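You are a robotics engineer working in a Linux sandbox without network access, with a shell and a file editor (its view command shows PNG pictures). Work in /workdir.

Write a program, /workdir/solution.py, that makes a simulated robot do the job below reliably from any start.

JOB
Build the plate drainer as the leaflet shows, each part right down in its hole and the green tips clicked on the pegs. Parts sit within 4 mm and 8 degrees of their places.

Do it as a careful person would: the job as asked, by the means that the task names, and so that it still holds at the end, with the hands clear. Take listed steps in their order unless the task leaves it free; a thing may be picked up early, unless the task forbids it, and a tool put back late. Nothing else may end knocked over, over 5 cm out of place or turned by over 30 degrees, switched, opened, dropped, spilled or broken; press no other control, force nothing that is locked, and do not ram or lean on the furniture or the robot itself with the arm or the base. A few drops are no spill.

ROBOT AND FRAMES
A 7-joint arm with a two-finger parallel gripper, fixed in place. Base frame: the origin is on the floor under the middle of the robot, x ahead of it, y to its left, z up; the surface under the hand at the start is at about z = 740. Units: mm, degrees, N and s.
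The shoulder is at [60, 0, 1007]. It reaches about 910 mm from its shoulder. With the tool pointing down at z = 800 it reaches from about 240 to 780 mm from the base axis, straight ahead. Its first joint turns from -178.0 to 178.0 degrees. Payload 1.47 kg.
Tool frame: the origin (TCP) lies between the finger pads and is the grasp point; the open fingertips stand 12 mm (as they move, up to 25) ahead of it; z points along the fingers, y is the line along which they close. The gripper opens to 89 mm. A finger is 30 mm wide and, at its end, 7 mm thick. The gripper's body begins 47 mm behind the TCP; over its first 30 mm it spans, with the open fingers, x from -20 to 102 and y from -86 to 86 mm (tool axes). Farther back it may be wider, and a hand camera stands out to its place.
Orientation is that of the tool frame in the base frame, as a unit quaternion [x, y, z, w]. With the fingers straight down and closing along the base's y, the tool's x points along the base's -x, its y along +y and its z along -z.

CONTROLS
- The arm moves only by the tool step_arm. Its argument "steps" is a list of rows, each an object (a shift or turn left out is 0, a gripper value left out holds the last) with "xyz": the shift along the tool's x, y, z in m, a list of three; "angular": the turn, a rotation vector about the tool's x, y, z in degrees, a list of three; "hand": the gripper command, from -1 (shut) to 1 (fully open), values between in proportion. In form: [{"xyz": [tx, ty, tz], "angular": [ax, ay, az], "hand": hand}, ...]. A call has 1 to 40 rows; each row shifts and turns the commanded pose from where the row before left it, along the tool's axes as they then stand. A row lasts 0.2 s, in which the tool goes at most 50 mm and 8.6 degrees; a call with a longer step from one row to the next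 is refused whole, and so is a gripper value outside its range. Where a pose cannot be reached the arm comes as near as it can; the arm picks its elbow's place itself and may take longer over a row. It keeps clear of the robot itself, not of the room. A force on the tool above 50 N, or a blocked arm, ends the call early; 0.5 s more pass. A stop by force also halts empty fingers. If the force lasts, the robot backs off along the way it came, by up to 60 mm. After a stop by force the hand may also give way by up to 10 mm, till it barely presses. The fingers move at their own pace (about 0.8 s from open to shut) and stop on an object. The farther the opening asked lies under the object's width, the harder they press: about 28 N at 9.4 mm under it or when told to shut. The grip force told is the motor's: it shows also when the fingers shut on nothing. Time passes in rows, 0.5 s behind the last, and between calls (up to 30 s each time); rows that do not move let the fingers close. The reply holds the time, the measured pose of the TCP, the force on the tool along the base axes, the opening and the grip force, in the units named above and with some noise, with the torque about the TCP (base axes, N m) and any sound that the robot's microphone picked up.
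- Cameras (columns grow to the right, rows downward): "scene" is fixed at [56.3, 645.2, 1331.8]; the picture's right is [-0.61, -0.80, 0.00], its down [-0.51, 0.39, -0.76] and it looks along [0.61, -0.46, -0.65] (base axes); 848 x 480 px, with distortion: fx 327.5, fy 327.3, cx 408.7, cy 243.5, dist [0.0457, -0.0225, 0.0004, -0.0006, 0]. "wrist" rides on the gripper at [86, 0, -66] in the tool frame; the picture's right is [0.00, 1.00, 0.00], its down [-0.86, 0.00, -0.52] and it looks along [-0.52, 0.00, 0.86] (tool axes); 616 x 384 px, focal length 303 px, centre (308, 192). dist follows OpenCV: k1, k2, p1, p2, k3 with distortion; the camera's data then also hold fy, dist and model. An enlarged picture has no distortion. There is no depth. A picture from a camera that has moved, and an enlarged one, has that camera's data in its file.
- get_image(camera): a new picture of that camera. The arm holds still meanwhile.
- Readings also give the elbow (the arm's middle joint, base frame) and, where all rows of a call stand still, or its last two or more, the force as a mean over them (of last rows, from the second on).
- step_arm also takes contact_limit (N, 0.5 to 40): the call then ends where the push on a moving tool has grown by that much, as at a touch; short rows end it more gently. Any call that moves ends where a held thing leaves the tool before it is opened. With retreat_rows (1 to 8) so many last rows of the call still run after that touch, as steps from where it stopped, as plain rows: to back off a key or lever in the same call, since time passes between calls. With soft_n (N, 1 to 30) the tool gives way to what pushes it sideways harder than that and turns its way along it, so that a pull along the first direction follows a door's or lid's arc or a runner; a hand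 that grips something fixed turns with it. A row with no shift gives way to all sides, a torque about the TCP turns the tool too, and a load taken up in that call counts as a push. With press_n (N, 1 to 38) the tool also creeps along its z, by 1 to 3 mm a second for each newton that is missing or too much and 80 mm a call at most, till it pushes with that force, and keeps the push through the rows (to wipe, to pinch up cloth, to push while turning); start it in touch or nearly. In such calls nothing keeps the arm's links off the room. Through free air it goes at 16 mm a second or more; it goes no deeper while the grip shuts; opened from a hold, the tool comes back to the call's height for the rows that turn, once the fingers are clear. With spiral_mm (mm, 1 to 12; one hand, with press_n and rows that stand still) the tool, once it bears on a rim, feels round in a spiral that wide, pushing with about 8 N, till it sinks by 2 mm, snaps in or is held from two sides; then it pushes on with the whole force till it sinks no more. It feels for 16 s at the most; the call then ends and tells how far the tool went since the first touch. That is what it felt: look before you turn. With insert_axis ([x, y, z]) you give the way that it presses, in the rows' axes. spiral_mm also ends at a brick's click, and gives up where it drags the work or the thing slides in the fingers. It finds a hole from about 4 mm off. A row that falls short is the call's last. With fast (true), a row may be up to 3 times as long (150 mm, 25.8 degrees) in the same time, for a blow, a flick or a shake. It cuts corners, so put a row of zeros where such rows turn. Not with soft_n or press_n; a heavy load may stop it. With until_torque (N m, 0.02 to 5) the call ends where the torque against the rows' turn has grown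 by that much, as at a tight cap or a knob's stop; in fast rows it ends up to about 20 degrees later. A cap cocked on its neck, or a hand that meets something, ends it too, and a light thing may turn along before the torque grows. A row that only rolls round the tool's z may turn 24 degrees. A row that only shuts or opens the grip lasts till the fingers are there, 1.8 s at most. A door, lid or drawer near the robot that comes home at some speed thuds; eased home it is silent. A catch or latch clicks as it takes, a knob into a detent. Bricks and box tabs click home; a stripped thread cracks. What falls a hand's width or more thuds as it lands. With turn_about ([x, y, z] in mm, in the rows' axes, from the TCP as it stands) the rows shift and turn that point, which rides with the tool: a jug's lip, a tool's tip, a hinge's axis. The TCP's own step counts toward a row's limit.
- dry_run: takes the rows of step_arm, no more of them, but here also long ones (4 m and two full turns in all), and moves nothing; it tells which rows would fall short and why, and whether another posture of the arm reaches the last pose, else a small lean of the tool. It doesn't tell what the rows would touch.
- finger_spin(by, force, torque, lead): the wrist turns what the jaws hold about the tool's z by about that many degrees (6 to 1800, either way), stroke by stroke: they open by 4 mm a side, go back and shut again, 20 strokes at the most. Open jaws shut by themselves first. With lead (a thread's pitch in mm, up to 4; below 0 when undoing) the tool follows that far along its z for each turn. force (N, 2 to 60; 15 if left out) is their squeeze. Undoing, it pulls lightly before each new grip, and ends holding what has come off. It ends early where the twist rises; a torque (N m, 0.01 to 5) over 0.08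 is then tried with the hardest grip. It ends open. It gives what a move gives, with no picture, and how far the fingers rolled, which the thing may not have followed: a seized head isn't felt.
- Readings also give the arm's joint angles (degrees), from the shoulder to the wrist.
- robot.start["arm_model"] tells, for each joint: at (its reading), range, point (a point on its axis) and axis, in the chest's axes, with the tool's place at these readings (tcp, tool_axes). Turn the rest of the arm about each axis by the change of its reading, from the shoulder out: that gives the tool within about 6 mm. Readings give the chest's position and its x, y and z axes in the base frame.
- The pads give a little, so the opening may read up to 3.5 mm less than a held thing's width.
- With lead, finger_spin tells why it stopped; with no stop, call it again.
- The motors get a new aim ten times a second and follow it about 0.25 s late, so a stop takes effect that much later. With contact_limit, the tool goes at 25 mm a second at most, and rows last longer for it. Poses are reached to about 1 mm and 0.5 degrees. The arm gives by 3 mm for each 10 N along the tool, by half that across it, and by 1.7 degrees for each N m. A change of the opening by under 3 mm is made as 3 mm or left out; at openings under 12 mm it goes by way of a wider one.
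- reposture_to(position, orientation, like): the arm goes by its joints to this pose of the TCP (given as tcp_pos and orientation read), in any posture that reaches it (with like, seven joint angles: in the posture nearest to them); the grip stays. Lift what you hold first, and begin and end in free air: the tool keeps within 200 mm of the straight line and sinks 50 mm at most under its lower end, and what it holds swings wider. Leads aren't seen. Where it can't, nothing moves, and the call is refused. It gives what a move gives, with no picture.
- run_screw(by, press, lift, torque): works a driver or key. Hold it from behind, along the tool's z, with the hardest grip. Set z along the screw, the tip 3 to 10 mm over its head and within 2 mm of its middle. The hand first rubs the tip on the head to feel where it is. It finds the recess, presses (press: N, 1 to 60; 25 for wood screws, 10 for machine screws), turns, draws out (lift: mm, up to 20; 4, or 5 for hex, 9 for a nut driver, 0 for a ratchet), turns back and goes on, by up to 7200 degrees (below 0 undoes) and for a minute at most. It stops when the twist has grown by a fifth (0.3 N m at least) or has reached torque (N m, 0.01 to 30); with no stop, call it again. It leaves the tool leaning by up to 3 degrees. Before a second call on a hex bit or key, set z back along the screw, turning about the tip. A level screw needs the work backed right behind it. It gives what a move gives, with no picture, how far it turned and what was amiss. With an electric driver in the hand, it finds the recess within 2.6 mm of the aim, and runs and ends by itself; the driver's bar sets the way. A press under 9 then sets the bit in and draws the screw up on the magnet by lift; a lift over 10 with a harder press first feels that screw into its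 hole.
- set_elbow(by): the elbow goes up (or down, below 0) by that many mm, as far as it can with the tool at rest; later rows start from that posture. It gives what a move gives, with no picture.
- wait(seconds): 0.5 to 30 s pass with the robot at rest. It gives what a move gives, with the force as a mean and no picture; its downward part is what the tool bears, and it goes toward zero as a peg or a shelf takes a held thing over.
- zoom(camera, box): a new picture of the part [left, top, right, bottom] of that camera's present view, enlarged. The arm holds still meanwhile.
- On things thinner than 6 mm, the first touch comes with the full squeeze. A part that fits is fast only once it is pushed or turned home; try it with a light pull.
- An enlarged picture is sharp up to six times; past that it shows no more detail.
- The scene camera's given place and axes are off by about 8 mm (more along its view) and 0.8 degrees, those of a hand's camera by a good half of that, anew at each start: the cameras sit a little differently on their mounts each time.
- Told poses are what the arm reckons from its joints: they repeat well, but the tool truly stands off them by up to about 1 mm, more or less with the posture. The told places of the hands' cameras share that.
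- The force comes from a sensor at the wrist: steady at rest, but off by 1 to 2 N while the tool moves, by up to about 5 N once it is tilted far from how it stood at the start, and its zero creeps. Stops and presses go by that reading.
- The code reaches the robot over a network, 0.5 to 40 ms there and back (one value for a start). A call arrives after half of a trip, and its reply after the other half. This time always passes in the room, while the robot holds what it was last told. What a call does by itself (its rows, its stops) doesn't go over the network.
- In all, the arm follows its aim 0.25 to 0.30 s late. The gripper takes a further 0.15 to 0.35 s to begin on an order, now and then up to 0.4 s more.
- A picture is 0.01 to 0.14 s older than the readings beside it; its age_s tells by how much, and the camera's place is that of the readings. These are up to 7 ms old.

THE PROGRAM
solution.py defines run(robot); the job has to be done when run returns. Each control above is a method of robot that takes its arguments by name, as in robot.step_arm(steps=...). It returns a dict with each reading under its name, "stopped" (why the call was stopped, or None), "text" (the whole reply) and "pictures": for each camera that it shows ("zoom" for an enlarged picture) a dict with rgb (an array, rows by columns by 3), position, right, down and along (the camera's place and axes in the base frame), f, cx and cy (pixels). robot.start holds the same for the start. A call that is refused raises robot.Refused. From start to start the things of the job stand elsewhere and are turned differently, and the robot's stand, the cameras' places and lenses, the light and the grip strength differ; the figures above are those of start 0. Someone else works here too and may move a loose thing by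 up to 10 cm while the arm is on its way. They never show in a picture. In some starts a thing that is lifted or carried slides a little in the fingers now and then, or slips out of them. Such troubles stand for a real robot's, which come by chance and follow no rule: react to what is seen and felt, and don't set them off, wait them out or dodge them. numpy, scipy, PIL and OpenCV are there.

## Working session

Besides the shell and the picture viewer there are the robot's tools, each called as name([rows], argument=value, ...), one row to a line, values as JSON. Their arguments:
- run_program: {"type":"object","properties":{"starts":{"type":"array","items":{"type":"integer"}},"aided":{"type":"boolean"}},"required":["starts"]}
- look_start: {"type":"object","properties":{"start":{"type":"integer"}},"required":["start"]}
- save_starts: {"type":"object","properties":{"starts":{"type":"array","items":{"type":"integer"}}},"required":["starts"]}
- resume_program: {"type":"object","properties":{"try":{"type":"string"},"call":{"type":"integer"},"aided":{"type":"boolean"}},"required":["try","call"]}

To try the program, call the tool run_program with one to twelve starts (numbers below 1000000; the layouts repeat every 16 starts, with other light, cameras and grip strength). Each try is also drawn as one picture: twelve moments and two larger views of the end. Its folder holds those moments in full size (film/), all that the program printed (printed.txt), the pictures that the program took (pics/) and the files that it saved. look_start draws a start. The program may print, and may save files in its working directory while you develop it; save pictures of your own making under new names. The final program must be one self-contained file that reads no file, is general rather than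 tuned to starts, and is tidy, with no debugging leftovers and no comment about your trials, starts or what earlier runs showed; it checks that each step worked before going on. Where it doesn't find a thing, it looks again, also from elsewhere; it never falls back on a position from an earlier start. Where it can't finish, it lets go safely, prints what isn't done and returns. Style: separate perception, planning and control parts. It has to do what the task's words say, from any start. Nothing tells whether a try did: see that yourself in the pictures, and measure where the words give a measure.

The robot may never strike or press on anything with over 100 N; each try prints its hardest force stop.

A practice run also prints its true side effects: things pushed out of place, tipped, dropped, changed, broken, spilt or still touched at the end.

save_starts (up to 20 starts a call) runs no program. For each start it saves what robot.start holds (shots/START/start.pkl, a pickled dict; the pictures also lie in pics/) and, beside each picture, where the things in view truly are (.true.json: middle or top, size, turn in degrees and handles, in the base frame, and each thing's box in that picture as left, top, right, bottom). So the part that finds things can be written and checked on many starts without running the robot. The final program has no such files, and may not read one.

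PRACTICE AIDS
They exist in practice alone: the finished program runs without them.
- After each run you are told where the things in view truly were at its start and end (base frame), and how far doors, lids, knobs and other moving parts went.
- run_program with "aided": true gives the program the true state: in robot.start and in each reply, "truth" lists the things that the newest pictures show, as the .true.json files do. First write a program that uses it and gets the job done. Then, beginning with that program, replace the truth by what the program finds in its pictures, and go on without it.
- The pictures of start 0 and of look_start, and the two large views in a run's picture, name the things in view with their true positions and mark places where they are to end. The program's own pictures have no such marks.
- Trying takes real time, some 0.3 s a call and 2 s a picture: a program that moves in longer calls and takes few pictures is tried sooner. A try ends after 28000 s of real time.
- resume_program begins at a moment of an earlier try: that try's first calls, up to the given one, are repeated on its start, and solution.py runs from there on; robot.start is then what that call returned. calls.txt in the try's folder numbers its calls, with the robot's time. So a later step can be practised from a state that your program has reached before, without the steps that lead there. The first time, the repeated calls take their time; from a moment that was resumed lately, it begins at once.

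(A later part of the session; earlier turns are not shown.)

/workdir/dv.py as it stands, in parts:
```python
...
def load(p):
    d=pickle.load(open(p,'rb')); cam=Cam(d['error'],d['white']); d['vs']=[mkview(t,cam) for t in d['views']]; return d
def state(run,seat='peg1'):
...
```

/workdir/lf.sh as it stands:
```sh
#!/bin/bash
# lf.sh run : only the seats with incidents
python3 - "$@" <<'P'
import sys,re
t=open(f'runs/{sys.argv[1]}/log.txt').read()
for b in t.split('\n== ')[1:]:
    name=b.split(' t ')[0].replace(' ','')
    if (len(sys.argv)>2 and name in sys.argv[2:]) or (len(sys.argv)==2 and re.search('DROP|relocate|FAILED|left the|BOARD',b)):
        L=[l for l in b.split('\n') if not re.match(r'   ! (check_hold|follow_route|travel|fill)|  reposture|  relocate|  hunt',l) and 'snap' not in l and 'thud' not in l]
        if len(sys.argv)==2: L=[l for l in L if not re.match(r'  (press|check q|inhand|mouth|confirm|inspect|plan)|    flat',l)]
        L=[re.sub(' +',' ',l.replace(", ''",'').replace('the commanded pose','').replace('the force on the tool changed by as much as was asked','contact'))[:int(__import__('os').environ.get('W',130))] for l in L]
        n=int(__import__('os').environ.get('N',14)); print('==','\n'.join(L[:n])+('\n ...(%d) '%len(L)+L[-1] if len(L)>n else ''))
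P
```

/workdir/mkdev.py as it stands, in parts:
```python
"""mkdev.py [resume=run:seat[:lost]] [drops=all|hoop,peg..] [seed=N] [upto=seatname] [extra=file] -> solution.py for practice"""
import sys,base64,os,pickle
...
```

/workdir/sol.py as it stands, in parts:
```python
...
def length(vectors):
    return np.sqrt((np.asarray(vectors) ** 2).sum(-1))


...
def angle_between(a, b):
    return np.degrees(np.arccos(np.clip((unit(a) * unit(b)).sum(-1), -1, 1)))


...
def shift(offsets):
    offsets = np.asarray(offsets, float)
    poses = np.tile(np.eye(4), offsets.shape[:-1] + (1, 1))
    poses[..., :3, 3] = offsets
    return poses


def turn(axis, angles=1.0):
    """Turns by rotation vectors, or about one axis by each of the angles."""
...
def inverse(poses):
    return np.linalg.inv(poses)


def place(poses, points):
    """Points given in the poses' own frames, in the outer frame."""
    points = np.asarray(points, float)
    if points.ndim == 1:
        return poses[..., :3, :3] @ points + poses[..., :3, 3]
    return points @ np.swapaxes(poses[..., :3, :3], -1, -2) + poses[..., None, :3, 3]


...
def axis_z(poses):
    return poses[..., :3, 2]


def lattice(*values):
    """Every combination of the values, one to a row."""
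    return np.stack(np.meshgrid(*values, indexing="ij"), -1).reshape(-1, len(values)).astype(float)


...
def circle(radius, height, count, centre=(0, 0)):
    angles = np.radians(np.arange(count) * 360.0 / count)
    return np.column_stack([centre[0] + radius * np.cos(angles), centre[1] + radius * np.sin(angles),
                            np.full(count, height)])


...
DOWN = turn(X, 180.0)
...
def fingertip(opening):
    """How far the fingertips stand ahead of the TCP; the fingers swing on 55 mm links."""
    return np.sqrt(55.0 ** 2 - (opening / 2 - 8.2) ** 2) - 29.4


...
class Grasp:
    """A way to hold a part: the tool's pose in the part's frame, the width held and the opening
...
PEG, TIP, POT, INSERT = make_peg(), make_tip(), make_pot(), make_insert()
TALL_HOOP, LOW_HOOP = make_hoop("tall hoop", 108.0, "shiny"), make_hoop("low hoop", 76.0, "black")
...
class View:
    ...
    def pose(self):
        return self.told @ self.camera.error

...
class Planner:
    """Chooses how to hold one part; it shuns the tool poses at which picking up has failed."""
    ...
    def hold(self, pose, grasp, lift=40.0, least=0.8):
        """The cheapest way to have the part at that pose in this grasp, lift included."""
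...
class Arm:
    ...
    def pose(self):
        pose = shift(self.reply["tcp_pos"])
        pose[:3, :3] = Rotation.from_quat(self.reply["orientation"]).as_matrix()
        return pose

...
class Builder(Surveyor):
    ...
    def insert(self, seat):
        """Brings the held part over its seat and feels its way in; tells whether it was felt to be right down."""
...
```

```bash
cd /workdir && cat >> tmp/flat.py <<'E'
print([(r[0],r[1],r[2]) for r in rows if r[4]=='ok' and r[1] in(5,13,15,16,18)])
E
python3 tmp/flat.py | tail -1; python3 - <<'E'
import sys; sys.path.insert(0,'/workdir')
import numpy as np, pickle
np.set_printoptions(precision=1,suppress=True,linewidth=200)
from sol import *
for kind in (LOW_HOOP,TALL_HOOP):
  print(kind.name,len(kind.grasps))
  for i,g in enumerate(kind.grasps):
    for s in (1,-1):
        T=turn(X,90.*s)@g.pose
        if axis_z(T)[2]<-0.8 and g.opening>13: print(i,'cost %.1f'%g.cost,'pv %.1f'%g.poor_view,'lean %.0f'%angle_between(axis_z(T),-Z),'pt',g.point,'z',axis_z(g.pose), 'cam side',g.pose[:3,0], 'side',s) if kind is LOW_HOOP else None
T=pickle.load(open('/workdir/runs/029_start55/trace.pkl','rb'))
print([(n,r['width']) for n,seat,k,r in T if 6.5<r['width']<11 ])
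E
```

```text
[('025_start12', 16, 186), ('025_start14', 15, 186), ('025_start14', 5, 161), ('025_start14', 16, 156), ('025_start5', 18, 186), ('029_start50', 15, 186), ('029_start55', 15, 78), ('036_start114', 15, 79), ('036_start115', 16, 79), ('042_start164', 15, 79), ('047_start192', 15, 111)]
low hoop 344
50 cost 4.5 pv 6.0 lean 30 pt [-40.   0.  41.] z [-0.  -0.9 -0.5] cam side [ 0.   0.5 -0.9] side 1
51 cost 4.5 pv 0.0 lean 30 pt [-40.   0.  41.] z [-0.  -0.9 -0.5] cam side [-0.  -0.5  0.9] side 1
52 cost 4.5 pv 6.0 lean 30 pt [40.  0. 41.] z [-0.  -0.9 -0.5] cam side [ 0.   0.5 -0.9] side 1
53 cost 4.5 pv 0.0 lean 30 pt [40.  0. 41.] z [-0.  -0.9 -0.5] cam side [-0.  -0.5  0.9] side 1
60 cost 5.0 pv 0.0 lean 30 pt [ 0.  0. 73.] z [ 0.  -0.9 -0.5] cam side [1. 0. 0.] side 1
61 cost 5.0 pv 0.0 lean 30 pt [ 0.  0. 73.] z [ 0.   0.9 -0.5] cam side [1. 0. 0.] side -1
62 cost 5.0 pv 6.0 lean 30 pt [-40.   0.  46.] z [-0.  -0.9 -0.5] cam side [ 0.   0.5 -0.9] side 1
63 cost 5.0 pv 0.0 lean 30 pt [-40.   0.  46.] z [-0.  -0.9 -0.5] cam side [-0.  -0.5  0.9] side 1
64 cost 5.0 pv 6.0 lean 30 pt [40.  0. 46.] z [-0.  -0.9 -0.5] cam side [ 0.   0.5 -0.9] side 1
65 cost 5.0 pv 0.0 lean 30 pt [40.  0. 46.] z [-0.  -0.9 -0.5] cam side [-0.  -0.5  0.9] side 1
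66 cost 5.0 pv 6.0 lean 15 pt [-40.   0.  41.] z [-0.  -1.  -0.3] cam side [ 0.   0.3 -1. ] side 1
67 cost 5.0 pv 0.0 lean 15 pt [-40.   0.  41.] z [-0.  -1.  -0.3] cam side [-0.  -0.3  1. ] side 1
68 cost 5.0 pv 6.0 lean 15 pt [40.  0. 41.] z [-0.  -1.  -0.3] cam side [ 0.   0.3 -1. ] side 1
69 cost 5.0 pv 0.0 lean 15 pt [40.  0. 41.] z [-0.  -1.  -0.3] cam side [-0.  -0.3  1. ] side 1
76 cost 5.5 pv 6.0 lean 15 pt [-40.   0.  46.] z [-0.  -1.  -0.3] cam side [ 0.   0.3 -1. ] side 1
77 cost 5.5 pv 0.0 lean 15 pt [-40.   0.  46.] z [-0.  -1.  -0.3] cam side [-0.  -0.3  1. ] side 1
78 cost 5.5 pv 6.0 lean 15 pt [40.  0. 46.] z [-0.  -1.  -0.3] cam side [ 0.   0.3 -1. ] side 1
79 cost 5.5 pv 0.0 lean 15 pt [40.  0. 46.] z [-0.  -1.  -0.3] cam side [-0.  -0.3  1. ] side 1
80 cost 5.5 pv 6.0 lean 0 pt [-40.   0.  41.] z [-0. -1. -0.] cam side [ 0.  0. -1.] side 1
81 cost 5.5 pv 0.0 lean 0 pt [-40.   0.  41.] z [-0. -1. -0.] cam side [-0. -0.  1.] side 1
82 cost 5.5 pv 6.0 lean 0 pt [40.  0. 41.] z [-0. -1. -0.] cam side [ 0.  0. -1.] side 1
83 cost 5.5 pv 0.0 lean 0 pt [40.  0. 41.] z [-0. -1. -0.] cam side [-0. -0.  1.] side 1
92 cost 6.0 pv 6.0 lean 0 pt [-40.   0.  46.] z [-0. -1. -0.] cam side [ 0.  0. -1.] side 1
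93 cost 6.0 pv 0.0 lean 0 pt [-40.   0.  46.] z [-0. -1. -0.] cam side [-0. -0.  1.] side 1
94 cost 6.0 pv 6.0 lean 0 pt [40.  0. 46.] z [-0. -1. -0.] cam side [ 0.  0. -1.] side 1
95 cost 6.0 pv 0.0 lean 0 pt [40.  0. 46.] z [-0. -1. -0.] cam side [-0. -0.  1.] side 1
96 cost 6.0 pv 6.0 lean 15 pt [-40.   0.  41.] z [-0.  -1.   0.3] cam side [ 0.  -0.3 -1. ] side 1
97 cost 6.0 pv 0.0 lean 15 pt [-40.   0.  41.] z [-0.  -1.   0.3] cam side [0.  0.3 1. ] side 1
98 cost 6.0 pv 6.0 lean 15 pt [40.  0. 41.] z [-0.  -1.   0.3] cam side [ 0.  -0.3 -1. ] side 1
99 cost 6.0 pv 0.0 lean 15 pt [40.  0. 41.] z [-0.  -1.   0.3] cam side [0.  0.3 1. ] side 1
108 cost 6.5 pv 14.0 lean 15 pt [-40.   0.  46.] z [-0.  -1.   0.3] cam side [ 0.  -0.3 -1. ] side 1
109 cost 6.5 pv 0.0 lean 15 pt [-40.   0.  46.] z [-0.  -1.   0.3] cam side [0.  0.3 1. ] side 1
110 cost 6.5 pv 14.0 lean 15 pt [40.  0. 46.] z [-0.  -1.   0.3] cam side [ 0.  -0.3 -1. ] side 1
111 cost 6.5 pv 0.0 lean 15 pt [40.  0. 46.] z [-0.  -1.   0.3] cam side [0.  0.3 1. ] side 1
112 cost 6.5 pv 14.0 lean 30 pt [-40.   0.  41.] z [-0.  -0.9  0.5] cam side [-0.  -0.5 -0.9] side 1
113 cost 6.5 pv 10.9 lean 30 pt [-40.   0.  41.] z [-0.  -0.9  0.5] cam side [0.  0.5 0.9] side 1
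114 cost 6.5 pv 14.0 lean 30 pt [40.  0. 41.] z [-0.  -0.9  0.5] cam side [-0.  -0.5 -0.9] side 1
115 cost 6.5 pv 10.9 lean 30 pt [40.  0. 41.] z [-0.  -0.9  0.5] cam side [0.  0.5 0.9] side 1
126 cost 7.0 pv 0.0 lean 0 pt [ 0.  0. 73.] z [ 0. -1. -0.] cam side [1. 0. 0.] side 1
127 cost 7.0 pv 0.0 lean 0 pt [ 0.  0. 73.] z [ 0.  1. -0.] cam side [1. 0. 0.] side -1
128 cost 7.0 pv 8.0 lean 30 pt [ 0.  0. 73.] z [ 0.  -0.9  0.5] cam side [1. 0. 0.] side 1
129 cost 7.0 pv 8.0 lean 30 pt [ 0.  0. 73.] z [0.  0.9 0.5] cam side [1. 0. 0.] side -1
132 cost 7.0 pv 14.0 lean 30 pt [-40.   0.  46.] z [-0.  -0.9  0.5] cam side [-0.  -0.5 -0.9] side 1
133 cost 7.0 pv 10.4 lean 30 pt [-40.   0.  46.] z [-0.  -0.9  0.5] cam side [0.  0.5 0.9] side 1
134 cost 7.0 pv 14.0 lean 30 pt [40.  0. 46.] z [-0.  -0.9  0.5] cam side [-0.  -0.5 -0.9] side 1
135 cost 7.0 pv 10.4 lean 30 pt [40.  0. 46.] z [-0.  -0.9  0.5] cam side [0.  0.5 0.9] side 1
140 cost 7.0 pv 6.0 lean 30 pt [-40.   0.  16.] z [-0.  -0.9 -0.5] cam side [ 0.   0.5 -0.9] side 1
141 cost 7.0 pv 0.0 lean 30 pt [-40.   0.  16.] z [-0.  -0.9 -0.5] cam side [-0.  -0.5  0.9] side 1
142 cost 7.0 pv 6.0 lean 30 pt [40.  0. 16.] z [-0.  -0.9 -0.5] cam side [ 0.   0.5 -0.9] side 1
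143 cost 7.0 pv 0.0 lean 30 pt [40.  0. 16.] z [-0.  -0.9 -0.5] cam side [-0.  -0.5  0.9] side 1
158 cost 7.5 pv 6.0 lean 15 pt [-40.   0.  16.] z [-0.  -1.  -0.3] cam side [ 0.   0.3 -1. ] side 1
159 cost 7.5 pv 0.0 lean 15 pt [-40.   0.  16.] z [-0.  -1.  -0.3] cam side [-0.  -0.3  1. ] side 1
160 cost 7.5 pv 6.0 lean 15 pt [40.  0. 16.] z [-0.  -1.  -0.3] cam side [ 0.   0.3 -1. ] side 1
161 cost 7.5 pv 0.0 lean 15 pt [40.  0. 16.] z [-0.  -1.  -0.3] cam side [-0.  -0.3  1. ] side 1
162 cost 8.0 pv 11.8 lean 30 pt [ 0.  0. 73.] z [-0.5 -0.9 -0. ] cam side [-0.9  0.5 -0. ] side 1
163 cost 8.0 pv 2.7 lean 30 pt [ 0.  0. 73.] z [-0.5 -0.9 -0. ] cam side [ 0.9 -0.5 -0. ] side 1
168 cost 8.0 pv 6.0 lean 0 pt [-40.   0.  16.] z [-0. -1. -0.] cam side [ 0.  0. -1.] side 1
169 cost 8.0 pv 0.0 lean 0 pt [-40.   0.  16.] z [-0. -1. -0.] cam side [-0. -0.  1.] side 1
170 cost 8.0 pv 6.0 lean 0 pt [40.  0. 16.] z [-0. -1. -0.] cam side [ 0.  0. -1.] side 1
171 cost 8.0 pv 0.0 lean 0 pt [40.  0. 16.] z [-0. -1. -0.] cam side [-0. -0.  1.] side 1
180 cost 8.2 pv 0.0 lean 25 pt [ 0.  0. 73.] z [-0.4 -0.9 -0. ] cam side [ 0.9 -0.4 -0. ] side 1
181 cost 8.2 pv 0.0 lean 25 pt [ 0.  0. 73.] z [ 0.4 -0.9 -0. ] cam side [0.9 0.4 0. ] side 1
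182 cost 8.2 pv 0.0 lean 25 pt [ 0.  0. 73.] z [-0.4  0.9 -0. ] cam side [ 0.9  0.4 -0. ] side -1
183 cost 8.2 pv 0.0 lean 25 pt [ 0.  0. 73.] z [ 0.4  0.9 -0. ] cam side [ 0.9 -0.4  0. ] side -1
188 cost 8.5 pv 3.8 lean 15 pt [ 0.  0. 73.] z [-0.3 -1.  -0. ] cam side [-1.   0.3 -0. ] side 1
189 cost 8.5 pv 2.8 lean 15 pt [ 0.  0. 73.] z [-0.3 -1.  -0. ] cam side [ 1.  -0.3 -0. ] side 1
190 cost 8.5 pv 6.0 lean 15 pt [-40.   0.  16.] z [-0.  -1.   0.3] cam side [ 0.  -0.3 -1. ] side 1
191 cost 8.5 pv 2.0 lean 15 pt [-40.   0.  16.] z [-0.  -1.   0.3] cam side [0.  0.3 1. ] side 1
192 cost 8.5 pv 6.0 lean 15 pt [40.  0. 16.] z [-0.  -1.   0.3] cam side [ 0.  -0.3 -1. ] side 1
193 cost 8.5 pv 2.0 lean 15 pt [40.  0. 16.] z [-0.  -1.   0.3] cam side [0.  0.3 1. ] side 1
202 cost 9.0 pv 3.2 lean 0 pt [ 0.  0. 73.] z [-0. -1. -0.] cam side [-1.  0. -0.] side 1
203 cost 9.0 pv 3.2 lean 0 pt [ 0.  0. 73.] z [-0. -1. -0.] cam side [ 1. -0.  0.] side 1
204 cost 9.0 pv 6.0 lean 30 pt [-40.   0.  16.] z [-0.  -0.9  0.5] cam side [-0.  -0.5 -0.9] side 1
205 cost 9.0 pv 5.8 lean 30 pt [-40.   0.  16.] z [-0.  -0.9  0.5] cam side [0.  0.5 0.9] side 1
206 cost 9.0 pv 6.0 lean 30 pt [40.  0. 16.] z [-0.  -0.9  0.5] cam side [-0.  -0.5 -0.9] side 1
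207 cost 9.0 pv 5.8 lean 30 pt [40.  0. 16.] z [-0.  -0.9  0.5] cam side [0.  0.5 0.9] side 1
218 cost 9.5 pv 2.8 lean 15 pt [ 0.  0. 73.] z [ 0.3 -1.   0. ] cam side [-1.  -0.3 -0. ] side 1
219 cost 9.5 pv 3.8 lean 15 pt [ 0.  0. 73.] z [ 0.3 -1.   0. ] cam side [ 1.   0.3 -0. ] side 1
232 cost 10.0 pv 2.7 lean 30 pt [ 0.  0. 73.] z [ 0.5 -0.9  0. ] cam side [-0.9 -0.5 -0. ] side 1
233 cost 10.0 pv 11.8 lean 30 pt [ 0.  0. 73.] z [ 0.5 -0.9  0. ] cam side [ 0.9  0.5 -0. ] side 1
tall hoop 340
[(29, 9.5), (30, 9.5), (31, 9.5), (32, 9.5), (33, 9.5), (36, 9.5), (37, 9.5), (38, 9.5), (39, 9.5), (40, 9.5), (41, 9.5), (50, 9.9), (51, 9.9), (52, 9.9), (53, 9.9), (54, 9.9), (57, 9.9), (58, 9.9), (59, 9.9), (60, 9.9), (61, 9.9), (62, 9.9), (71, 9.9), (72, 9.9), (73, 9.9), (74, 9.9), (77, 9.9), (78, 9.9), (79, 9.9), (80, 9.9), (81, 9.9), (82, 9.9), (83, 9.9), (84, 9.9), (85, 9.9), (94, 9.5), (95, 9.5), (96, 9.5), (97, 9.5), (100, 9.5), (101, 9.5), (102, 9.5), (103, 9.5), (104, 9.5), (105, 9.5), (106, 9.5), (107, 9.5), (271, 8.5), (299, 8.8)]
```

```bash
cd /workdir && N=200 W=170 ./lf.sh 047_start192 hoop4 | grep -v 'check q' | cut -c1-170; N=200 W=170 ./lf.sh 047_start194 hoop4 | grep 'check q' | awk 'NR%2==0' | cut -c1-100
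```

```text
== hoop 4 t 430.7 # 279
 plan 0.1 lean 16 twist -52 grasp 1 stop None cpu 0.2
 confirm q 0.84 moved [-1.08 3.8 -0.29] tilt 9.3
 #287 441.6 ['stopped in row 1: the held thing left the tool; is now the measured one'] [487.9, 570.2, 899.5] [-0.2, 0.4, 0.9] 0.0
 SHORT [-345. -319. 180.] [ 10. -3. -40.] [45.4, 48.0, 10.4, 60.9, -1.7, 63.1, 52.6]
 strays 5 [(0.76, -22, 406, 21, 73), (0.38, -5, 391, 6, 91), (0.29, -10, 393, 24, 113)]
 inspect 0.79 [-22. 406. 21.] [-0.05 -0.95 0.29] 
 -> tall hoop [-22. 406. 21.] 73 missing 0 
 plan 7.7 lean 39 twist -126 grasp 49 stop None cpu 15.1
 confirm q 0.47 moved [ 1.68 -1.26 0. ] tilt 72.9
 inhand q 0.75 foot [-0.73 -0.02 0.05] rot [-3.62 2.84 3.68] w 5.9
 inhand q 0.71 foot [-0.28 -0.26 0.89] rot [0.06 0.14 0.11] w 5.9
 mouth q 0.69 [ 0.3 0.5 -0.3] tilt 0.0
 press 4 #327 from [[0.5, 0.0, 2.8], [0.5, -0.3, 2.6]] to [[0.2, 0.5, 1.4], [0.2, 0.0, 1.2]] F [-1.6, 0.3, 3.7] dt 2.1
 inhand q 0.74 foot [-0.11 -0.25 0.07] rot [-0.1 0.03 0.25] w 5.9
 mouth q 0.67 [ 0.08 0.47 -0.18] tilt 0.0
 press 4 #335 from [[-0.7, -0.3, 2.0], [-0.7, -0.2, 2.5]] to [[-0.1, -0.0, -0.2], [-0.1, -0.2, -0.2]] F [-1.7, 0.3, 3.6] dt 2.2
 press 4 #340 from [[-0.0, 0.3, 2.8], [-0.0, 0.3, 2.9]] to [[0.7, 1.0, -0.0], [0.7, 0.7, -0.1]] F [-1.6, 1.0, 3.7] dt 2.2
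 inhand q 0.77 foot [-0.2 -0.22 -0.05] rot [-0.16 -0.05 0.29] w 5.9
 mouth q 0.68 [ 0.51 0.57 -0.05] tilt 0.0
 press 4 #348 from [[1.3, 0.1, 3.3], [1.3, 0.4, 3.3]] to [[1.4, -0.2, 0.1], [1.4, 0.1, -0.1]] F [-1.1, 0.9, 3.5] dt 2.2
 press 4 #353 from [[0.5, 0.4, 3.4], [0.5, 0.5, 2.9]] to [[0.4, 0.3, 0.4], [0.4, 0.3, 0.4]] F [-1.4, 0.7, 3.7] dt 2.2
 press 4 #358 from [[-0.8, -0.4, 2.8], [-0.8, -0.4, 3.2]] to [[-0.2, -0.2, -0.3], [-0.2, -0.3, -0.1]] F [-1.8, 0.4, 4.1] dt 2.2
 inhand q 0.80 foot [-0.26 -0.04 -0.17] rot [-0.36 0.1 0.41] w 5.9
 mouth q 0.66 [ 0.44 0.36 -0.11] tilt 0.0
 press 4 #366 from [[1.3, -0.1, 2.4], [1.3, -0.1, 2.5]] to [[1.9, 0.3, -0.1], [1.9, 0.2, -0.2]] F [-1.7, 0.5, 3.6] dt 2.1
 press 4 #371 from [[-0.9, 1.8, 3.3], [-0.9, 1.8, 3.4]] to [[-0.2, 1.3, 0.2], [-0.2, 1.2, 0.1]] F [-1.7, 0.6, 3.6] dt 2.1
 press 4 #376 from [[-0.3, -0.7, 3.2], [-0.3, -0.9, 3.2]] to [[-0.1, -0.3, 0.1], [-0.1, -0.5, -0.1]] F [-1.4, 0.5, 3.5] dt 2.1
 inhand q 0.79 foot [-0.24 -0.2 -0.09] rot [-0.13 -0. 0.24] w 5.9
 mouth q 0.68 [ 0.56 0.49 -0.05] tilt 0.0
 press 4 #384 from [[-1.7, -0.1, 2.5], [-1.7, 0.1, 2.6]] to [[-1.1, 0.3, -0.1], [-1.1, 0.3, -0.1]] F [-1.4, 0.6, 3.4] dt 2.2
 press 4 #389 from [[1.2, -0.2, 3.0], [1.2, -0.8, 3.0]] to [[1.5, -1.7, 0.2], [1.5, -1.6, 0.1]] F [-0.5, 1.0, 3.6] dt 2.2
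 press 4 #394 from [[1.0, 1.1, 3.7], [1.0, 1.3, 3.6]] to [[1.4, 1.2, 0.0], [1.4, 1.3, -0.1]] F [-1.4, 0.4, 3.7] dt 2.2
 inhand q 0.83 foot [-0.5 -0.36 0.15] rot [-0.25 -0.3 0.44] w 5.9
 press 2.5 #401 from [[-28.6, -606.6, -33.0], [-28.6, -607.3, -32.5]] to [[-28.8, -606.2, -36.6], [-28.8, -607.1, -36.3]] F [-0.5, -0.5, 2.1] dt 3.2
 strays 5 [(0.68, -47, -596, -37, 91), (0.22, -105, -741, -14, 88, 'X'), (0.22, 5, -815, -47, 92, 'X')]
 inspect 0.68 [ -46. -592. -33.] [ 0.21 -0.98 -0. ] 
 -> tall hoop [ -46. -592. -33.] 90 missing 0 
 plan 15.1 lean 15 twist -31 grasp 111 stop [-104. -516. -24.] cpu 7.8
 confirm q 1.12 moved [0.4 1.78 0. ] tilt 90.0
 inhand q 0.78 foot [-1.21 -1.67 5.58] rot [7.21 0.18 2.33] w 5.9
 press 2.5 #436 from [[-79.0, -531.3, -17.4], [-78.6, -611.3, -17.5]] to [[-79.3, -532.1, -31.9], [-78.9, -612.1, -32.0]] F [0.0, -0.1, 0.8] dt 12.6
 inspect 1.10 [-102. -522. -33.] [1. 0.01 0. ] 
 plan 7.7 lean 30 twist 44 grasp 65 stop None cpu 6.9
 confirm q 0.98 moved [0.05 2.17 0. ] tilt 90.0
 inhand q 0.80 foot [-0.32 -1.88 4.29] rot [ 3.76 0.64 -2.05] w 5.9
 inhand q 0.84 foot [-0.46 0.22 0.23] rot [ 0.27 -0.35 0.02] w 5.9
 mouth q 0.62 [ 0.28 0.93 -0.13] tilt 0.0
 press 4 #467 from [[0.4, -0.1, 2.5], [0.4, -0.0, 2.7]] to [[-0.1, 0.3, -6.7], [-0.1, 0.4, -6.7]] F [-1.2, 0.4, 1.2] dt 4.3
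 press 8 #469 from [[-0.1, 0.3, -6.7], [-0.1, 0.4, -6.7]] to [[0.4, 1.1, -16.6], [0.4, 1.4, -16.3]] F [-2.8, 0.1, 8.2] dt 5.2
 press 2.6 #473 from [[0.4, 1.1, -16.6], [0.4, 1.4, -16.3]] to [[0.2, 0.4, -16.6], [0.2, 0.4, -16.4]] F [-1.2, 0.2, 2.2] dt 7.8
 confirm q 0.81 moved [-1.62 -0.22 -0.1 ] tilt 3.7
 press 8 #484 from [[-1.4, -1.8, -18.1], [-1.4, -1.6, -18.5]] to [[-0.7, -1.3, -18.4], [-0.7, -1.1, -19.0]] F [-4.1, -0.2, 7.7] dt 1.7
 press 2.6 #485 from [[-0.7, -1.3, -18.4], [-0.7, -1.1, -19.0]] to [[-0.5, -1.1, -18.5], [-0.5, -0.8, -18.9]] F [-2.0, 0.0, 3.0] dt 2.0
 check q 0.81 off [ 0.56 -2.64 -0.11] tilt 3.2
 check q 0.80 off [ 0.27 1.83 -0.54] tilt 2.1
 check q 0.80 off [ 0.09 -2.44 -3.99] tilt 3.1
 check q 0.77 off [-0.39 -2.87 -3.38] tilt 3.2
 check q 0.80 off [-0.01 1.56 -0.29] tilt 1.8
 check q 0.80 off [0.75 3.07 0.25] tilt 3.3
 check q 0.80 off [-0.11 2.27 -0.2 ] tilt 2.7
 check q 0.81 off [0.32 2.95 0.09] tilt 3.5
 check q 0.83 off [0.22 3.34 0.12] tilt 3.9
 check q 0.82 off [-0.09 0.07 -3.05] tilt 0.3
```

```bash
cd /workdir && cat > tmp/slips.py <<'E'
import glob,pickle,numpy as np,os
for f in sorted(glob.glob('runs/*/trace.pkl')):
    run=f.split('/')[1]
    log=open(f.replace('trace.pkl','log.txt')).read() if os.path.exists(f.replace('trace.pkl','log.txt')) else ''
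    if 'DROP' in log or 'left the' not in log or "'drops'" in open(f.replace('trace.pkl','solution.py')).read(): continue
    try: T=pickle.load(open(f,'rb'))
    except Exception as e: continue
    g=None;prev=None
    for n,seat,k,r in T:
        if 'steps' in k and len(k['steps'])==1 and k['steps'][0].get('hand',1)<-.9 and r['width']>3: g=r
        if r['stopped'] and 'left the' in r['stopped'] and g:
            d=np.array(r['tcp_pos'])-g['tcp_pos']; print(run,seat,'flat %.0f up %.0f dt %.1f'%(np.hypot(*d[:2]),d[2],r['t']-g['t']))
E
python3 tmp/slips.py
```

```text
018_start15 hoop 7 flat 1 up 62 dt 2.5
018_start4 tip 1 flat 215 up 96 dt 3.1
018_start4 hoop 6 flat 0 up 30 dt 1.3
022_start18 hoop 4 flat 3 up 31 dt 1.8
022_start18 hoop 5 flat 1 up 30 dt 1.2
023_start37 hoop 2 flat 5 up 30 dt 1.3
023_start37 hoop 3 flat 4 up 30 dt 1.3
023_start38 hoop 4 flat 5 up 30 dt 1.4
023_start38 hoop 4 flat 748 up 24 dt 12.4
023_start41 hoop 5 flat 1 up 151 dt 2.9
026_start34 hoop 5 flat 1 up 30 dt 1.3
026_start48 hoop 6 flat 0 up 30 dt 1.4
029_start51 hoop 4 flat 4 up 30 dt 1.3
029_start55 hoop 3 flat 26 up 45 dt 2.3
029_start62 hoop 7 flat 0 up 31 dt 1.2
029_start62 hoop 7 flat 4 up 19 dt 0.9
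031_start104 hoop 7 flat 0 up 151 dt 3.2
036_start112 hoop 7 flat 23 up 41 dt 2.3
036_start112 insert flat 1 up 30 dt 1.4
036_start113 hoop 4 flat 4 up 30 dt 1.8
036_start114 hoop 1 flat 5 up 30 dt 1.3
036_start114 hoop 5 flat 1 up 30 dt 1.4
036_start114 hoop 5 flat 4 up 120 dt 3.1
036_start115 hoop 7 flat 184 up 150 dt 5.0
036_start118 hoop 5 flat 0 up 151 dt 2.9
038_start124 insert flat 143 up 96 dt 5.4
038_start124 insert flat 0 up 38 dt 2.3
038_start125 tip 2 flat 5 up 117 dt 181.6
038_start133 hoop 6 flat 4 up 32 dt 2.0
038_start135 hoop 3 flat 19 up 39 dt 2.2
040_start138 insert flat 198 up 63 dt 4.7
040_start145 tip 2 flat 77 up 53 dt 2.6
040_start145 hoop 7 flat 0 up 30 dt 1.4
040_start145 hoop 7 flat 3 up 8 dt 64.1
040_start145 hoop 7 flat 3 up 20 dt 1.0
040_start145 hoop 7 flat 225 up 121 dt 8.1
040_start147 pot flat 50 up 90 dt 4.3
040_start147 pot flat 0 up 120 dt 4.1
042_start164 hoop 3 flat 4 up 29 dt 1.5
042_start167 hoop 7 flat 0 up 150 dt 3.4
042_start171 tip 1 flat 192 up 76 dt 3.6
047_start186 tip 2 flat 178 up 79 dt 3.2
047_start189 hoop 4 flat 5 up 30 dt 1.2
047_start190 hoop 6 flat 2 up 32 dt 2.2
047_start190 hoop 6 flat 0 up 24 dt 1.1
047_start190 hoop 6 flat 0 up 23 dt 1.1
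047_start190 hoop 6 flat 1 up 23 dt 1.0
047_start192 hoop 4 flat 3 up 32 dt 2.0
047_start195 hoop 5 flat 0 up 31 dt 1.2
```

```bash
cd /workdir && cat ed.py dv.py; cat tmp/t203.py; sed -n '40,200p' mkdev.py; cat src/50_control.py
```

```text
def sub(path,a,b,count=1):
    path='/workdir/'+path; s=open(path).read(); assert a in s,(path,a); open(path,'w').write(s.replace(a,b,count))
def between(path,a,b,new):
    path='/workdir/'+path; s=open(path).read(); i=s.index(a); j=s.index(b,i+1) if b else len(s); open(path,'w').write(s[:i]+new+s[j:])
G,K,V,P,C,J,B,D='src/10_geometry.py','src/20_kit.py','src/30_perception.py','src/40_planning.py','src/50_control.py','src/60_job.py','src/70_build.py','dev_tail.py'
import json,glob,pickle,os,time,sys
import numpy as np,cv2
from PIL import Image
from sol import *
np.set_printoptions(precision=2,suppress=True,linewidth=150)
class Cam:
    def __init__(s,error=None,white=None):
        s.error=np.eye(4) if error is None else error; s.white=np.ones(3,np.float32) if white is None else white
def pic(png):
    j=json.load(open(png[:-4]+'.json')); j=dict(j); j['rgb']=np.array(Image.open(png).convert('RGB')); return j
def mkview(t,cam):
    rgb,told,f,c,op=t
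    return View(dict(rgb=rgb,right=told[:3,0],down=told[:3,1],along=told[:3,2],position=told[:3,3],f=f,cx=c[0]+.5,cy=c[1]+.5),cam,op)
def survey(path):
    d=pickle.load(open(path,'rb')); cam=Cam(d['error'],d['white'])
    return d['board'],cam,[mkview(t,cam) for t in d['views']]
def draw(view,items,scale=2,crop=None,floor=None):
    im=cv2.resize(view.rgb.astype(np.uint8),None,fx=scale,fy=scale,interpolation=cv2.INTER_CUBIC)
    for kind,pose,col in items:
        _,px,n,w=view.expect(kind.outline,pose,floor)
        for p in px[w>0]:
            q=((p+.5)*scale-.5); cv2.circle(im,(int(round(q[0])),int(round(q[1]))),0 if scale<3 else 1,col,-1)
    if crop is not None:
        c=(view.project(crop[0])+.5)*scale; r=crop[1]
        im=cv2.getRectSubPix(im,(2*r,2*r),(float(c[0]),float(c[1])))
    return im
def sheet(ims,cols,out='tmp/m.png'):
    h=max(i.shape[0] for i in ims); w=max(i.shape[1] for i in ims); rows=(len(ims)+cols-1)//cols
    S=np.zeros((rows*h,cols*w,3),np.uint8)
    for k,i in enumerate(ims): S[k//cols*h:k//cols*h+i.shape[0],k%cols*w:k%cols*w+i.shape[1]]=i
    Image.fromarray(S).save(out)
NAMES={'cutlery pot':'pot','pot drain insert':'insert','peg tip':'tip','glass peg':'peg','tall plate hoop':'tall hoop','low saucer hoop':'low hoop'}
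def truth(st):
    t=json.load(open(glob.glob(f'shots/{st%16}/pics/*scene.true.json')[0]))
    t=t.get('things',t) if isinstance(t,dict) else t
    return [(NAMES[x['name']],np.array(x['centre']),x['tilt'],x['yaw']) for x in t if x['name'] in NAMES]
def nearest(st,kind,pose):
    m=place(pose,kind.middle); c=[(length(x[1]-m),m-x[1],x[2]) for x in truth(st) if x[0]==kind.name]
    return min(c,key=lambda a:a[0])[1:] if c else None
def offline(st,path=None,cls=None):
    B,cam,vs=survey(path or f'runs/008_start{st}/survey.pkl')
    S=(cls or Surveyor).__new__(cls or Surveyor); start=pickle.load(open(f'shots/{st%16}/start.pkl','rb'))
    S.kinematics=Kinematics(start); S.room=Room(S.kinematics,740.); S.room.board=B; S.room.fixtures=[None]
    S.find_board=lambda: vs[:5]
    sets=[vs[5:8],vs[8:11]]
    S.look_from_round=lambda c,d,n: sets.pop(0) if sets else []
    return S,vs
KN={k.name:k for k in KIT}; KN['board']=BOARD
def load(p):
    d=pickle.load(open(p,'rb')); cam=Cam(d['error'],d['white']); d['vs']=[mkview(t,cam) for t in d['views']]; return d
def state(run,seat='peg1'):
    d=pickle.load(open(f'runs/{run}/state_{seat}.pkl','rb')); R=Room(Kinematics(d['start']),d['level']); R.board=d['board']
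    R.parts=[Part(KN[n],p) for n,p,s in d['parts']]; R.supports=[Slab(*s) for s in d['supports']]; R.fixtures=[Slab(*s) for s in d['fixtures']]; R.supports[1]=BoardSlab(R.board)
    seats=leaflet_steps(); old=[f for f in R.fixtures if abs(f.high[0]-57)<.1]
    if old:
        R.fixtures=[f for f in R.fixtures if f not in old]; ps=np.array([f.pose for f in old]); R.supports.append(Slab(shift((*origin(ps).mean(0)[:2],R.table_level+10))@turn(Z,heading(ps[:,:3,0].mean(0))),(*-RACK_HALF,0),(*RACK_HALF,16)))
    for p,(n,_,s) in zip(R.parts,d['parts']):
        if s: p.seat=[x for x in seats if x.name==s][0]; p.seat.part=p
    return R,Cam(d['error'],d['white']),seats,d
def runviews(run,cam,upto,opening=12.2):
    fs=[f for f in sorted(glob.glob(f'runs/{run}/pics/*.png')) if 'scene' not in f]
    return [View(pic(f),cam,opening) for f in fs[:upto]],fs[:upto]
from dv import *
R,cam,seats,d=state('042_start160','tip2')
p=[q for q in R.parts if q.kind is TIP and q.seat is None][0]
s=[x for x in seats if x.name=='tip 2'][0]; home=shift(place(s.host.part.pose,(0,0,PEG.height-12.5)))
for name,st in (('up',TIP.standing),('inv',TIP.inverted),('lie radial',TIP.lying),('lie tang',turn(Z,90.)@TIP.lying)):
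    out=[]
    for r in (0,5,10,14,17,19.5):
        p.pose=R.board@shift((-40+r,-115,-18.5))@st
        pl=Planner(R,p); out.append((r,sum(np.isfinite(pl.hold(p.pose,g).cost) for g in TIP.grasps)))
    print(name,[(a,int(b)) for a,b in out])
    else: _fill(s,seat)
    if seat.name.replace(' ','')==OPT.get('upto'): DEV['done']=True
Builder.fill=_fill2
'''
if 'drops' in o:
    s+='''
_way=Room.way_out; _follow=Arm.follow; _legs=Room.route
def _way2(s,*a):
    rng=DEV.setdefault('rng',np.random.default_rng(int(OPT.get('seed',0))+int(abs(s.board[0,3])*1000))); name=DEV['seat']
    if name not in DEV.setdefault('dropped',[]) and (OPT['drops']=='all' or any(name.replace(' ','').startswith(k) for k in OPT['drops'].split(','))):
        DEV['dropped'].append(name)
        if rng.random()<float(OPT.get('p',1)): DEV['arm']='early' if rng.random()<float(OPT.get('early',.65)) else 'any'
    return _way(s,*a)
def _legs2(s,*a):
    legs=_legs(s,*a)
    how=DEV.pop('arm',None) if legs else None
    if how: DEV['left']=int(DEV['rng'].integers(0,min(sum(map(len,legs)),5 if how=='early' else 99)))
    return legs
def _follow2(s,poses,**k):
    if 'left' not in DEV: return _follow(s,poses,**k)
    n=DEV.pop('left')
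    if n>=len(poses): DEV['left']=n-len(poses); return _follow(s,poses,**k)
    step=s.step; B=DEV['B']
    def st(rows,**k):
        rows[max(0,n-2)]['hand']=min(1,2*(B.grasp.width+8)/WIDEST-1); return step(rows,**k)
    s.step=st; _follow(s,poses[:n+1],**k); del s.step
    s.step([{}]*3); print('DROP',DEV['seat'],_inb(origin(s.pose)).round()); s.grip(0.0); return False
Room.way_out=_way2; Room.route=_legs2; Arm.follow=_follow2
'''
if 'extra' in o: s+=open(o['extra']).read()
open('solution.py','a').write(s)
# =============================================================================
# Control
# =============================================================================

GIVE = 0.7  # mm that the arm yields to each newton, pressing down


class Arm:
    """Moves the tool and the fingers, and keeps track of the commanded pose."""

    def __init__(self, robot):
        self.robot, self.reply = robot, robot.start
        self.aim, self.snaps, self.unloaded = self.pose, 0, 0.0

    @property
    def pose(self):
        pose = shift(self.reply["tcp_pos"])
        pose[:3, :3] = Rotation.from_quat(self.reply["orientation"]).as_matrix()
        return pose

    @property
    def opening(self):
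        return self.reply["width"]

    def step(self, rows, **options):
        self.reply = self.robot.step_arm(steps=rows, **options)
        self.snaps += "snap" in (self.reply.get("heard") or "")
        return not self.reply["stopped"]

    def is_at(self, goal):
        miss = inverse(goal) @ self.pose
        return length(origin(miss)) < 4 and length(turn_of(miss)) < 2

    def follow(self, poses, **options):
        """Goes through the poses; False if something stopped the arm."""
        moves = inverse(np.concatenate([self.aim[None], poses[:-1]])) @ poses
        rows = [{"xyz": (origin(move) / 1000).tolist(), "angular": turn_of(move).tolist()} for move in moves]
        for first in range(0, len(rows), 40):
            if not self.step(rows[first:first + 40], **options):
                self.aim = self.pose
                return False
        # The commanded pose isn't told; lean the reckoning of it toward the readings.
        miss = inverse(poses[-1]) @ self.pose
        share = 0.3 if length(origin(miss)) < 1.5 else 1.0
        self.aim = poses[-1] @ shift(share * origin(miss)) @ turn(share * turn_of(miss))
        return True

    def move(self, goal, step=45.0, **options):
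        return self.follow(straight(self.aim, goal, step), **options)

    def reposture(self, goal, joints):
        """Takes the posture nearest to these joint angles, if the arm can."""
        try:
            self.reply = self.robot.reposture_to(position=origin(goal).tolist(), like=joints.tolist(),
                                                 orientation=Rotation.from_matrix(goal[:3, :3]).as_quat().tolist())
        except self.robot.Refused:
            self.reply = self.robot.set_elbow(by=200)
        self.aim = self.pose

    def tare(self):
        self.unloaded = self.reply["wrist_force"][2]

    def bearing_down(self, force):
        """The options for rows in which the tool pushes down with the force."""
        return {"press_n": float(np.clip(force + self.unloaded, 1, 38)),
                "insert_axis": (self.aim[:3, :3].T @ -Z).tolist()}

    def press(self, force, way):
        """Creeps down till the tool pushes with the force or has gone at least that way."""
        level = self.pose[2, 3]
        for _ in range(4):
            free = self.step([{}] * int(np.clip(5 + way / 2.5, 6, 40)), **self.bearing_down(force))
            push = self.reply["wrist_force"][2] - self.unloaded
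            if not free or push > 0.75 * force or level - self.pose[2, 3] > way:
                break
        self.aim = shift((self.pose[2, 3] - GIVE * max(0.0, push) - self.aim[2, 3]) * Z) @ self.aim

    def ease(self):
        """Takes most of the push off, and with it the bend that it has put into the arm."""
        self.press(2.6, 5.0)

    def grip(self, opening):
        self.step([{"hand": float(np.clip(2 * opening / WIDEST - 1, -1, 1))}])
        return self.opening


class Lost(Trouble):
    """A part isn't where it was thought to be."""

    def __init__(self, part):
        super().__init__(f"the {part.kind.name} was lost")
        self.part = part


class UpsideDown(Trouble):
    """The peg or the pot that is to take a part stands on its head."""


class Mover:
    """Moves the hand through the room, with or without a part in it."""

    def __init__(self, robot):
        self.arm = Arm(robot)
        self.kinematics = Kinematics(robot.start)
        self.room = Room(self.kinematics, TABLE_GUESS)
        self.held = self.grasp = self.in_tool = None

    @property
    def held_pose(self):
        return self.arm.pose @ self.in_tool

    def check_hold(self):
        if self.held and self.arm.reply["stopped"]:
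            self.arm.grip(0.0)
        if self.held and self.arm.opening < 0.7 * self.grasp.width:
            part, self.held = self.held, None
            part.pose = self.held_pose
            raise Lost(part)

    def carry(self, goal, step=45.0, **options):
        """A short straight move with a part in the fingers."""
        self.arm.move(goal, step, **options)
        self.check_hold()

    def follow_route(self, goal):
        arm = self.arm
        twist, wrist = self.kinematics.twist(arm.aim), -arm.reply["joint angles"][6]
        legs = self.room.route(arm.aim, wrist + wrap(twist - wrist), goal, arm.opening, self.held, self.in_tool)
        for leg in legs or ():
            arm.follow(leg)
            self.check_hold()
            if not arm.is_at(leg[-1]):
                return False
        return legs is not None

    def straighten(self, allowed):
        """The upper arm winds round as the arm works. Past the allowed angle it is unwound, high over the table."""
        kinematics = self.kinematics
        if abs(self.arm.reply["joint angles"][2]) > allowed:
            above = shift(kinematics.shoulder) @ turn(Z, kinematics.bearing(self.arm.aim)) @ shift((430, 0, 80)) @ DOWN
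            if not self.follow_route(above):
                self.arm.move(shift((above[2, 3] - self.arm.aim[2, 3]) * Z) @ self.arm.aim)
            self.arm.reposture(above, kinematics.solve(above[None])[0][0])
            self.check_hold()

    def try_travel(self, goal):
        """Goes to the goal round all that is in the way; False if the arm finds no way."""
        if self.held is None:
            self.straighten(75)
        if self.follow_route(goal):
            return True
        self.straighten(0)
        return self.follow_route(goal)

    def travel(self, goal):
        if not self.try_travel(goal):
            raise Trouble("the hand finds no way to its goal")


class Camera:
    """The camera on the hand."""

    def __init__(self, robot, arm):
        self.robot, self.arm = robot, arm
        self.error, self.white = np.eye(4), np.ones(3, np.float32)
        self.whole = View(robot.start["pictures"]["wrist"], self, arm.opening)

    def look(self):
        return View(self.robot.get_image(camera="wrist")["pictures"]["wrist"], self, self.arm.opening)

    def look_at(self, points, margin):
        """An enlarged picture that holds the points and margin mm round them."""
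        local = place(inverse(self.arm.pose @ CAMERA_IN_TOOL @ self.error), points)
        pixels, rim = self.whole.pixels(local), margin * self.whole.focal / np.maximum(local[:, 2:], 30)
        size = np.array(self.whole.rgb.shape[1::-1], float)
        low, high = np.clip((pixels - rim).min(0), 0, size), np.clip((pixels + rim).max(0), 0, size)
        share = max(((high - low) / size).max(), 1 / 6)
        if share > 0.9:
            return self.look()
        corner = np.clip((low + high - size * share) / 2, 0, size * (1 - share))
        reply = self.robot.zoom(camera="wrist", box=[round(v) for v in (*corner, *(corner + size * share))])
        return View(reply["pictures"]["zoom"], self, self.arm.opening)
```

```bash
cd /workdir && cat > tmp/t204.py <<'E'
from dv import *
import collections
R,cam,seats,d=state('042_start160','tip2')
p=[q for q in R.parts if q.kind is TIP and q.seat is None][0]
rng=np.random.default_rng(0)
def extra(level,asides,gap):
    out=[]
    for st,w in ((TIP.standing,19),(TIP.inverted,19),(TIP.lying,19),(turn(Z,90.)@TIP.lying,21.8)):
        for a,f in lattice(asides,(0,180)):
            out.append(Grasp(inverse(st)@shift(level*Z)@DOWN@turn(Z,f)@shift((a,0,-fingertip(w))),w,w+gap,8.))
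    return out
def samples(st,n):
    while n:
        T=shift((*rng.uniform(-20,20,2),0))@turn(Z,rng.uniform(0,360))@st
        pts=place(T,np.r_[circle(9.5,0,16),circle(9.5,16.3,16),circle(4,21.8,8)])
        if 29.3>length(pts[:,:2]).max()>lo: n-=1; yield R.board@shift((-40,-115,-18.5))@T
for lo in (0,28):
  for G in ((10.5,(0,-7,7,-13,13),6),(10.5,(0,-5,5,-10,10,-13,13),5),(10.5,(0,-5,5,-10,10,-13,13),4)):
    gs=extra(*G); res={}
    for name,st in (('up',TIP.standing),('inv',TIP.inverted),('lie',TIP.lying)):
        ok=0
        for T in samples(st,25):
            p.pose=T; pl=Planner(R,p); ok+=any(np.isfinite(pl.hold(T,g).cost) for g in gs)
        res[name]=ok
    print(lo,G,res,flush=True)
E
time python3 -c "import sys; sys.path.insert(0,'.'); exec(open('tmp/t204.py').read())"; grep -h -B1 -A6 -- '-> tip \[ *-[2-6][0-9]\. *-\(9\|1[0-3]\)[0-9]\. *-[0-9]\.' runs/*/log.txt | grep -- '-> tip' | sort | uniq | head -20
```

```text
0 (10.5, (0, -7, 7, -13, 13), 6) {'up': 21, 'inv': 17, 'lie': 17}
0 (10.5, (0, -5, 5, -10, 10, -13, 13), 5) {'up': 18, 'inv': 24, 'lie': 17}
0 (10.5, (0, -5, 5, -10, 10, -13, 13), 4) {'up': 22, 'inv': 22, 'lie': 17}
28 (10.5, (0, -7, 7, -13, 13), 6) {'up': 0, 'inv': 0, 'lie': 6}
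28 (10.5, (0, -5, 5, -10, 10, -13, 13), 5) {'up': 3, 'inv': 1, 'lie': 9}
28 (10.5, (0, -5, 5, -10, 10, -13, 13), 4) {'up': 6, 'inv': 2, 'lie': 11}
  -> tip [ -32. -118.   -7.] 1 missing 0 ERR [2 0 1] tilt 1/0
  -> tip [ -33. -117.   -6.] 1 missing 0 ERR [1 0 1] tilt 0/0
  -> tip [ -33. -117.   -7.] 0 missing 0 ERR [1 0 1] tilt 0/0
  -> tip [ -33. -117.   -7.] 1 missing 0 ERR [1 0 1] tilt 0/0
  -> tip [ -33. -117.   -7.] 1 missing 0 ERR [2 0 1] tilt 0/0
  -> tip [ -33. -117.   -7.] 2 missing 0 ERR [1 0 0] tilt 2/0
  -> tip [ -33. -117.   -7.] 2 missing 0 ERR [1 0 1] tilt 1/0
  -> tip [ -33. -117.   -7.] 2 missing 1 ERR [1 0 0] tilt 1/0
  -> tip [ -33. -117.   -7.] 2 missing 1 ERR [1 0 0] tilt 2/0
  -> tip [ -33. -118.   -6.] 1 missing 0 ERR [ 2 -1  1] tilt 0/0
  -> tip [ -35. -124.   -7.] 1 missing 0 ERR [1 0 2] tilt 1/0
  -> tip [ -35. -124.   -7.] 2 missing 0 ERR [1 0 2] tilt 1/0
  -> tip [ -35. -124.   -8.] 0 missing 0 ERR [2 0 1] tilt 0/0
  -> tip [ -35. -124.   -8.] 1 missing 0 ERR [1 0 2] tilt 0/0
  -> tip [ -35. -125.   -7.] 0 missing 0 ERR [2 0 2] tilt 0/0
  -> tip [ -35. -125.   -7.] 1 missing 0 ERR [2 0 2] tilt 0/0
  -> tip [ -35. -125.   -7.] 1 missing 0 ERR [2 0 2] tilt 1/0
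  -> tip [ -36. -124.   -7.] 2 missing 0 ERR [1 0 2] tilt 1/0
  -> tip [ -36. -124.   -8.] 1 missing 0 ERR [1 0 1] tilt 0/0
  -> tip [ -36. -125.   -7.] 2 missing 0 ERR [1 0 2] tilt 1/0
real	3m40.151s
user	3m36.368s
sys	0m3.787s
```

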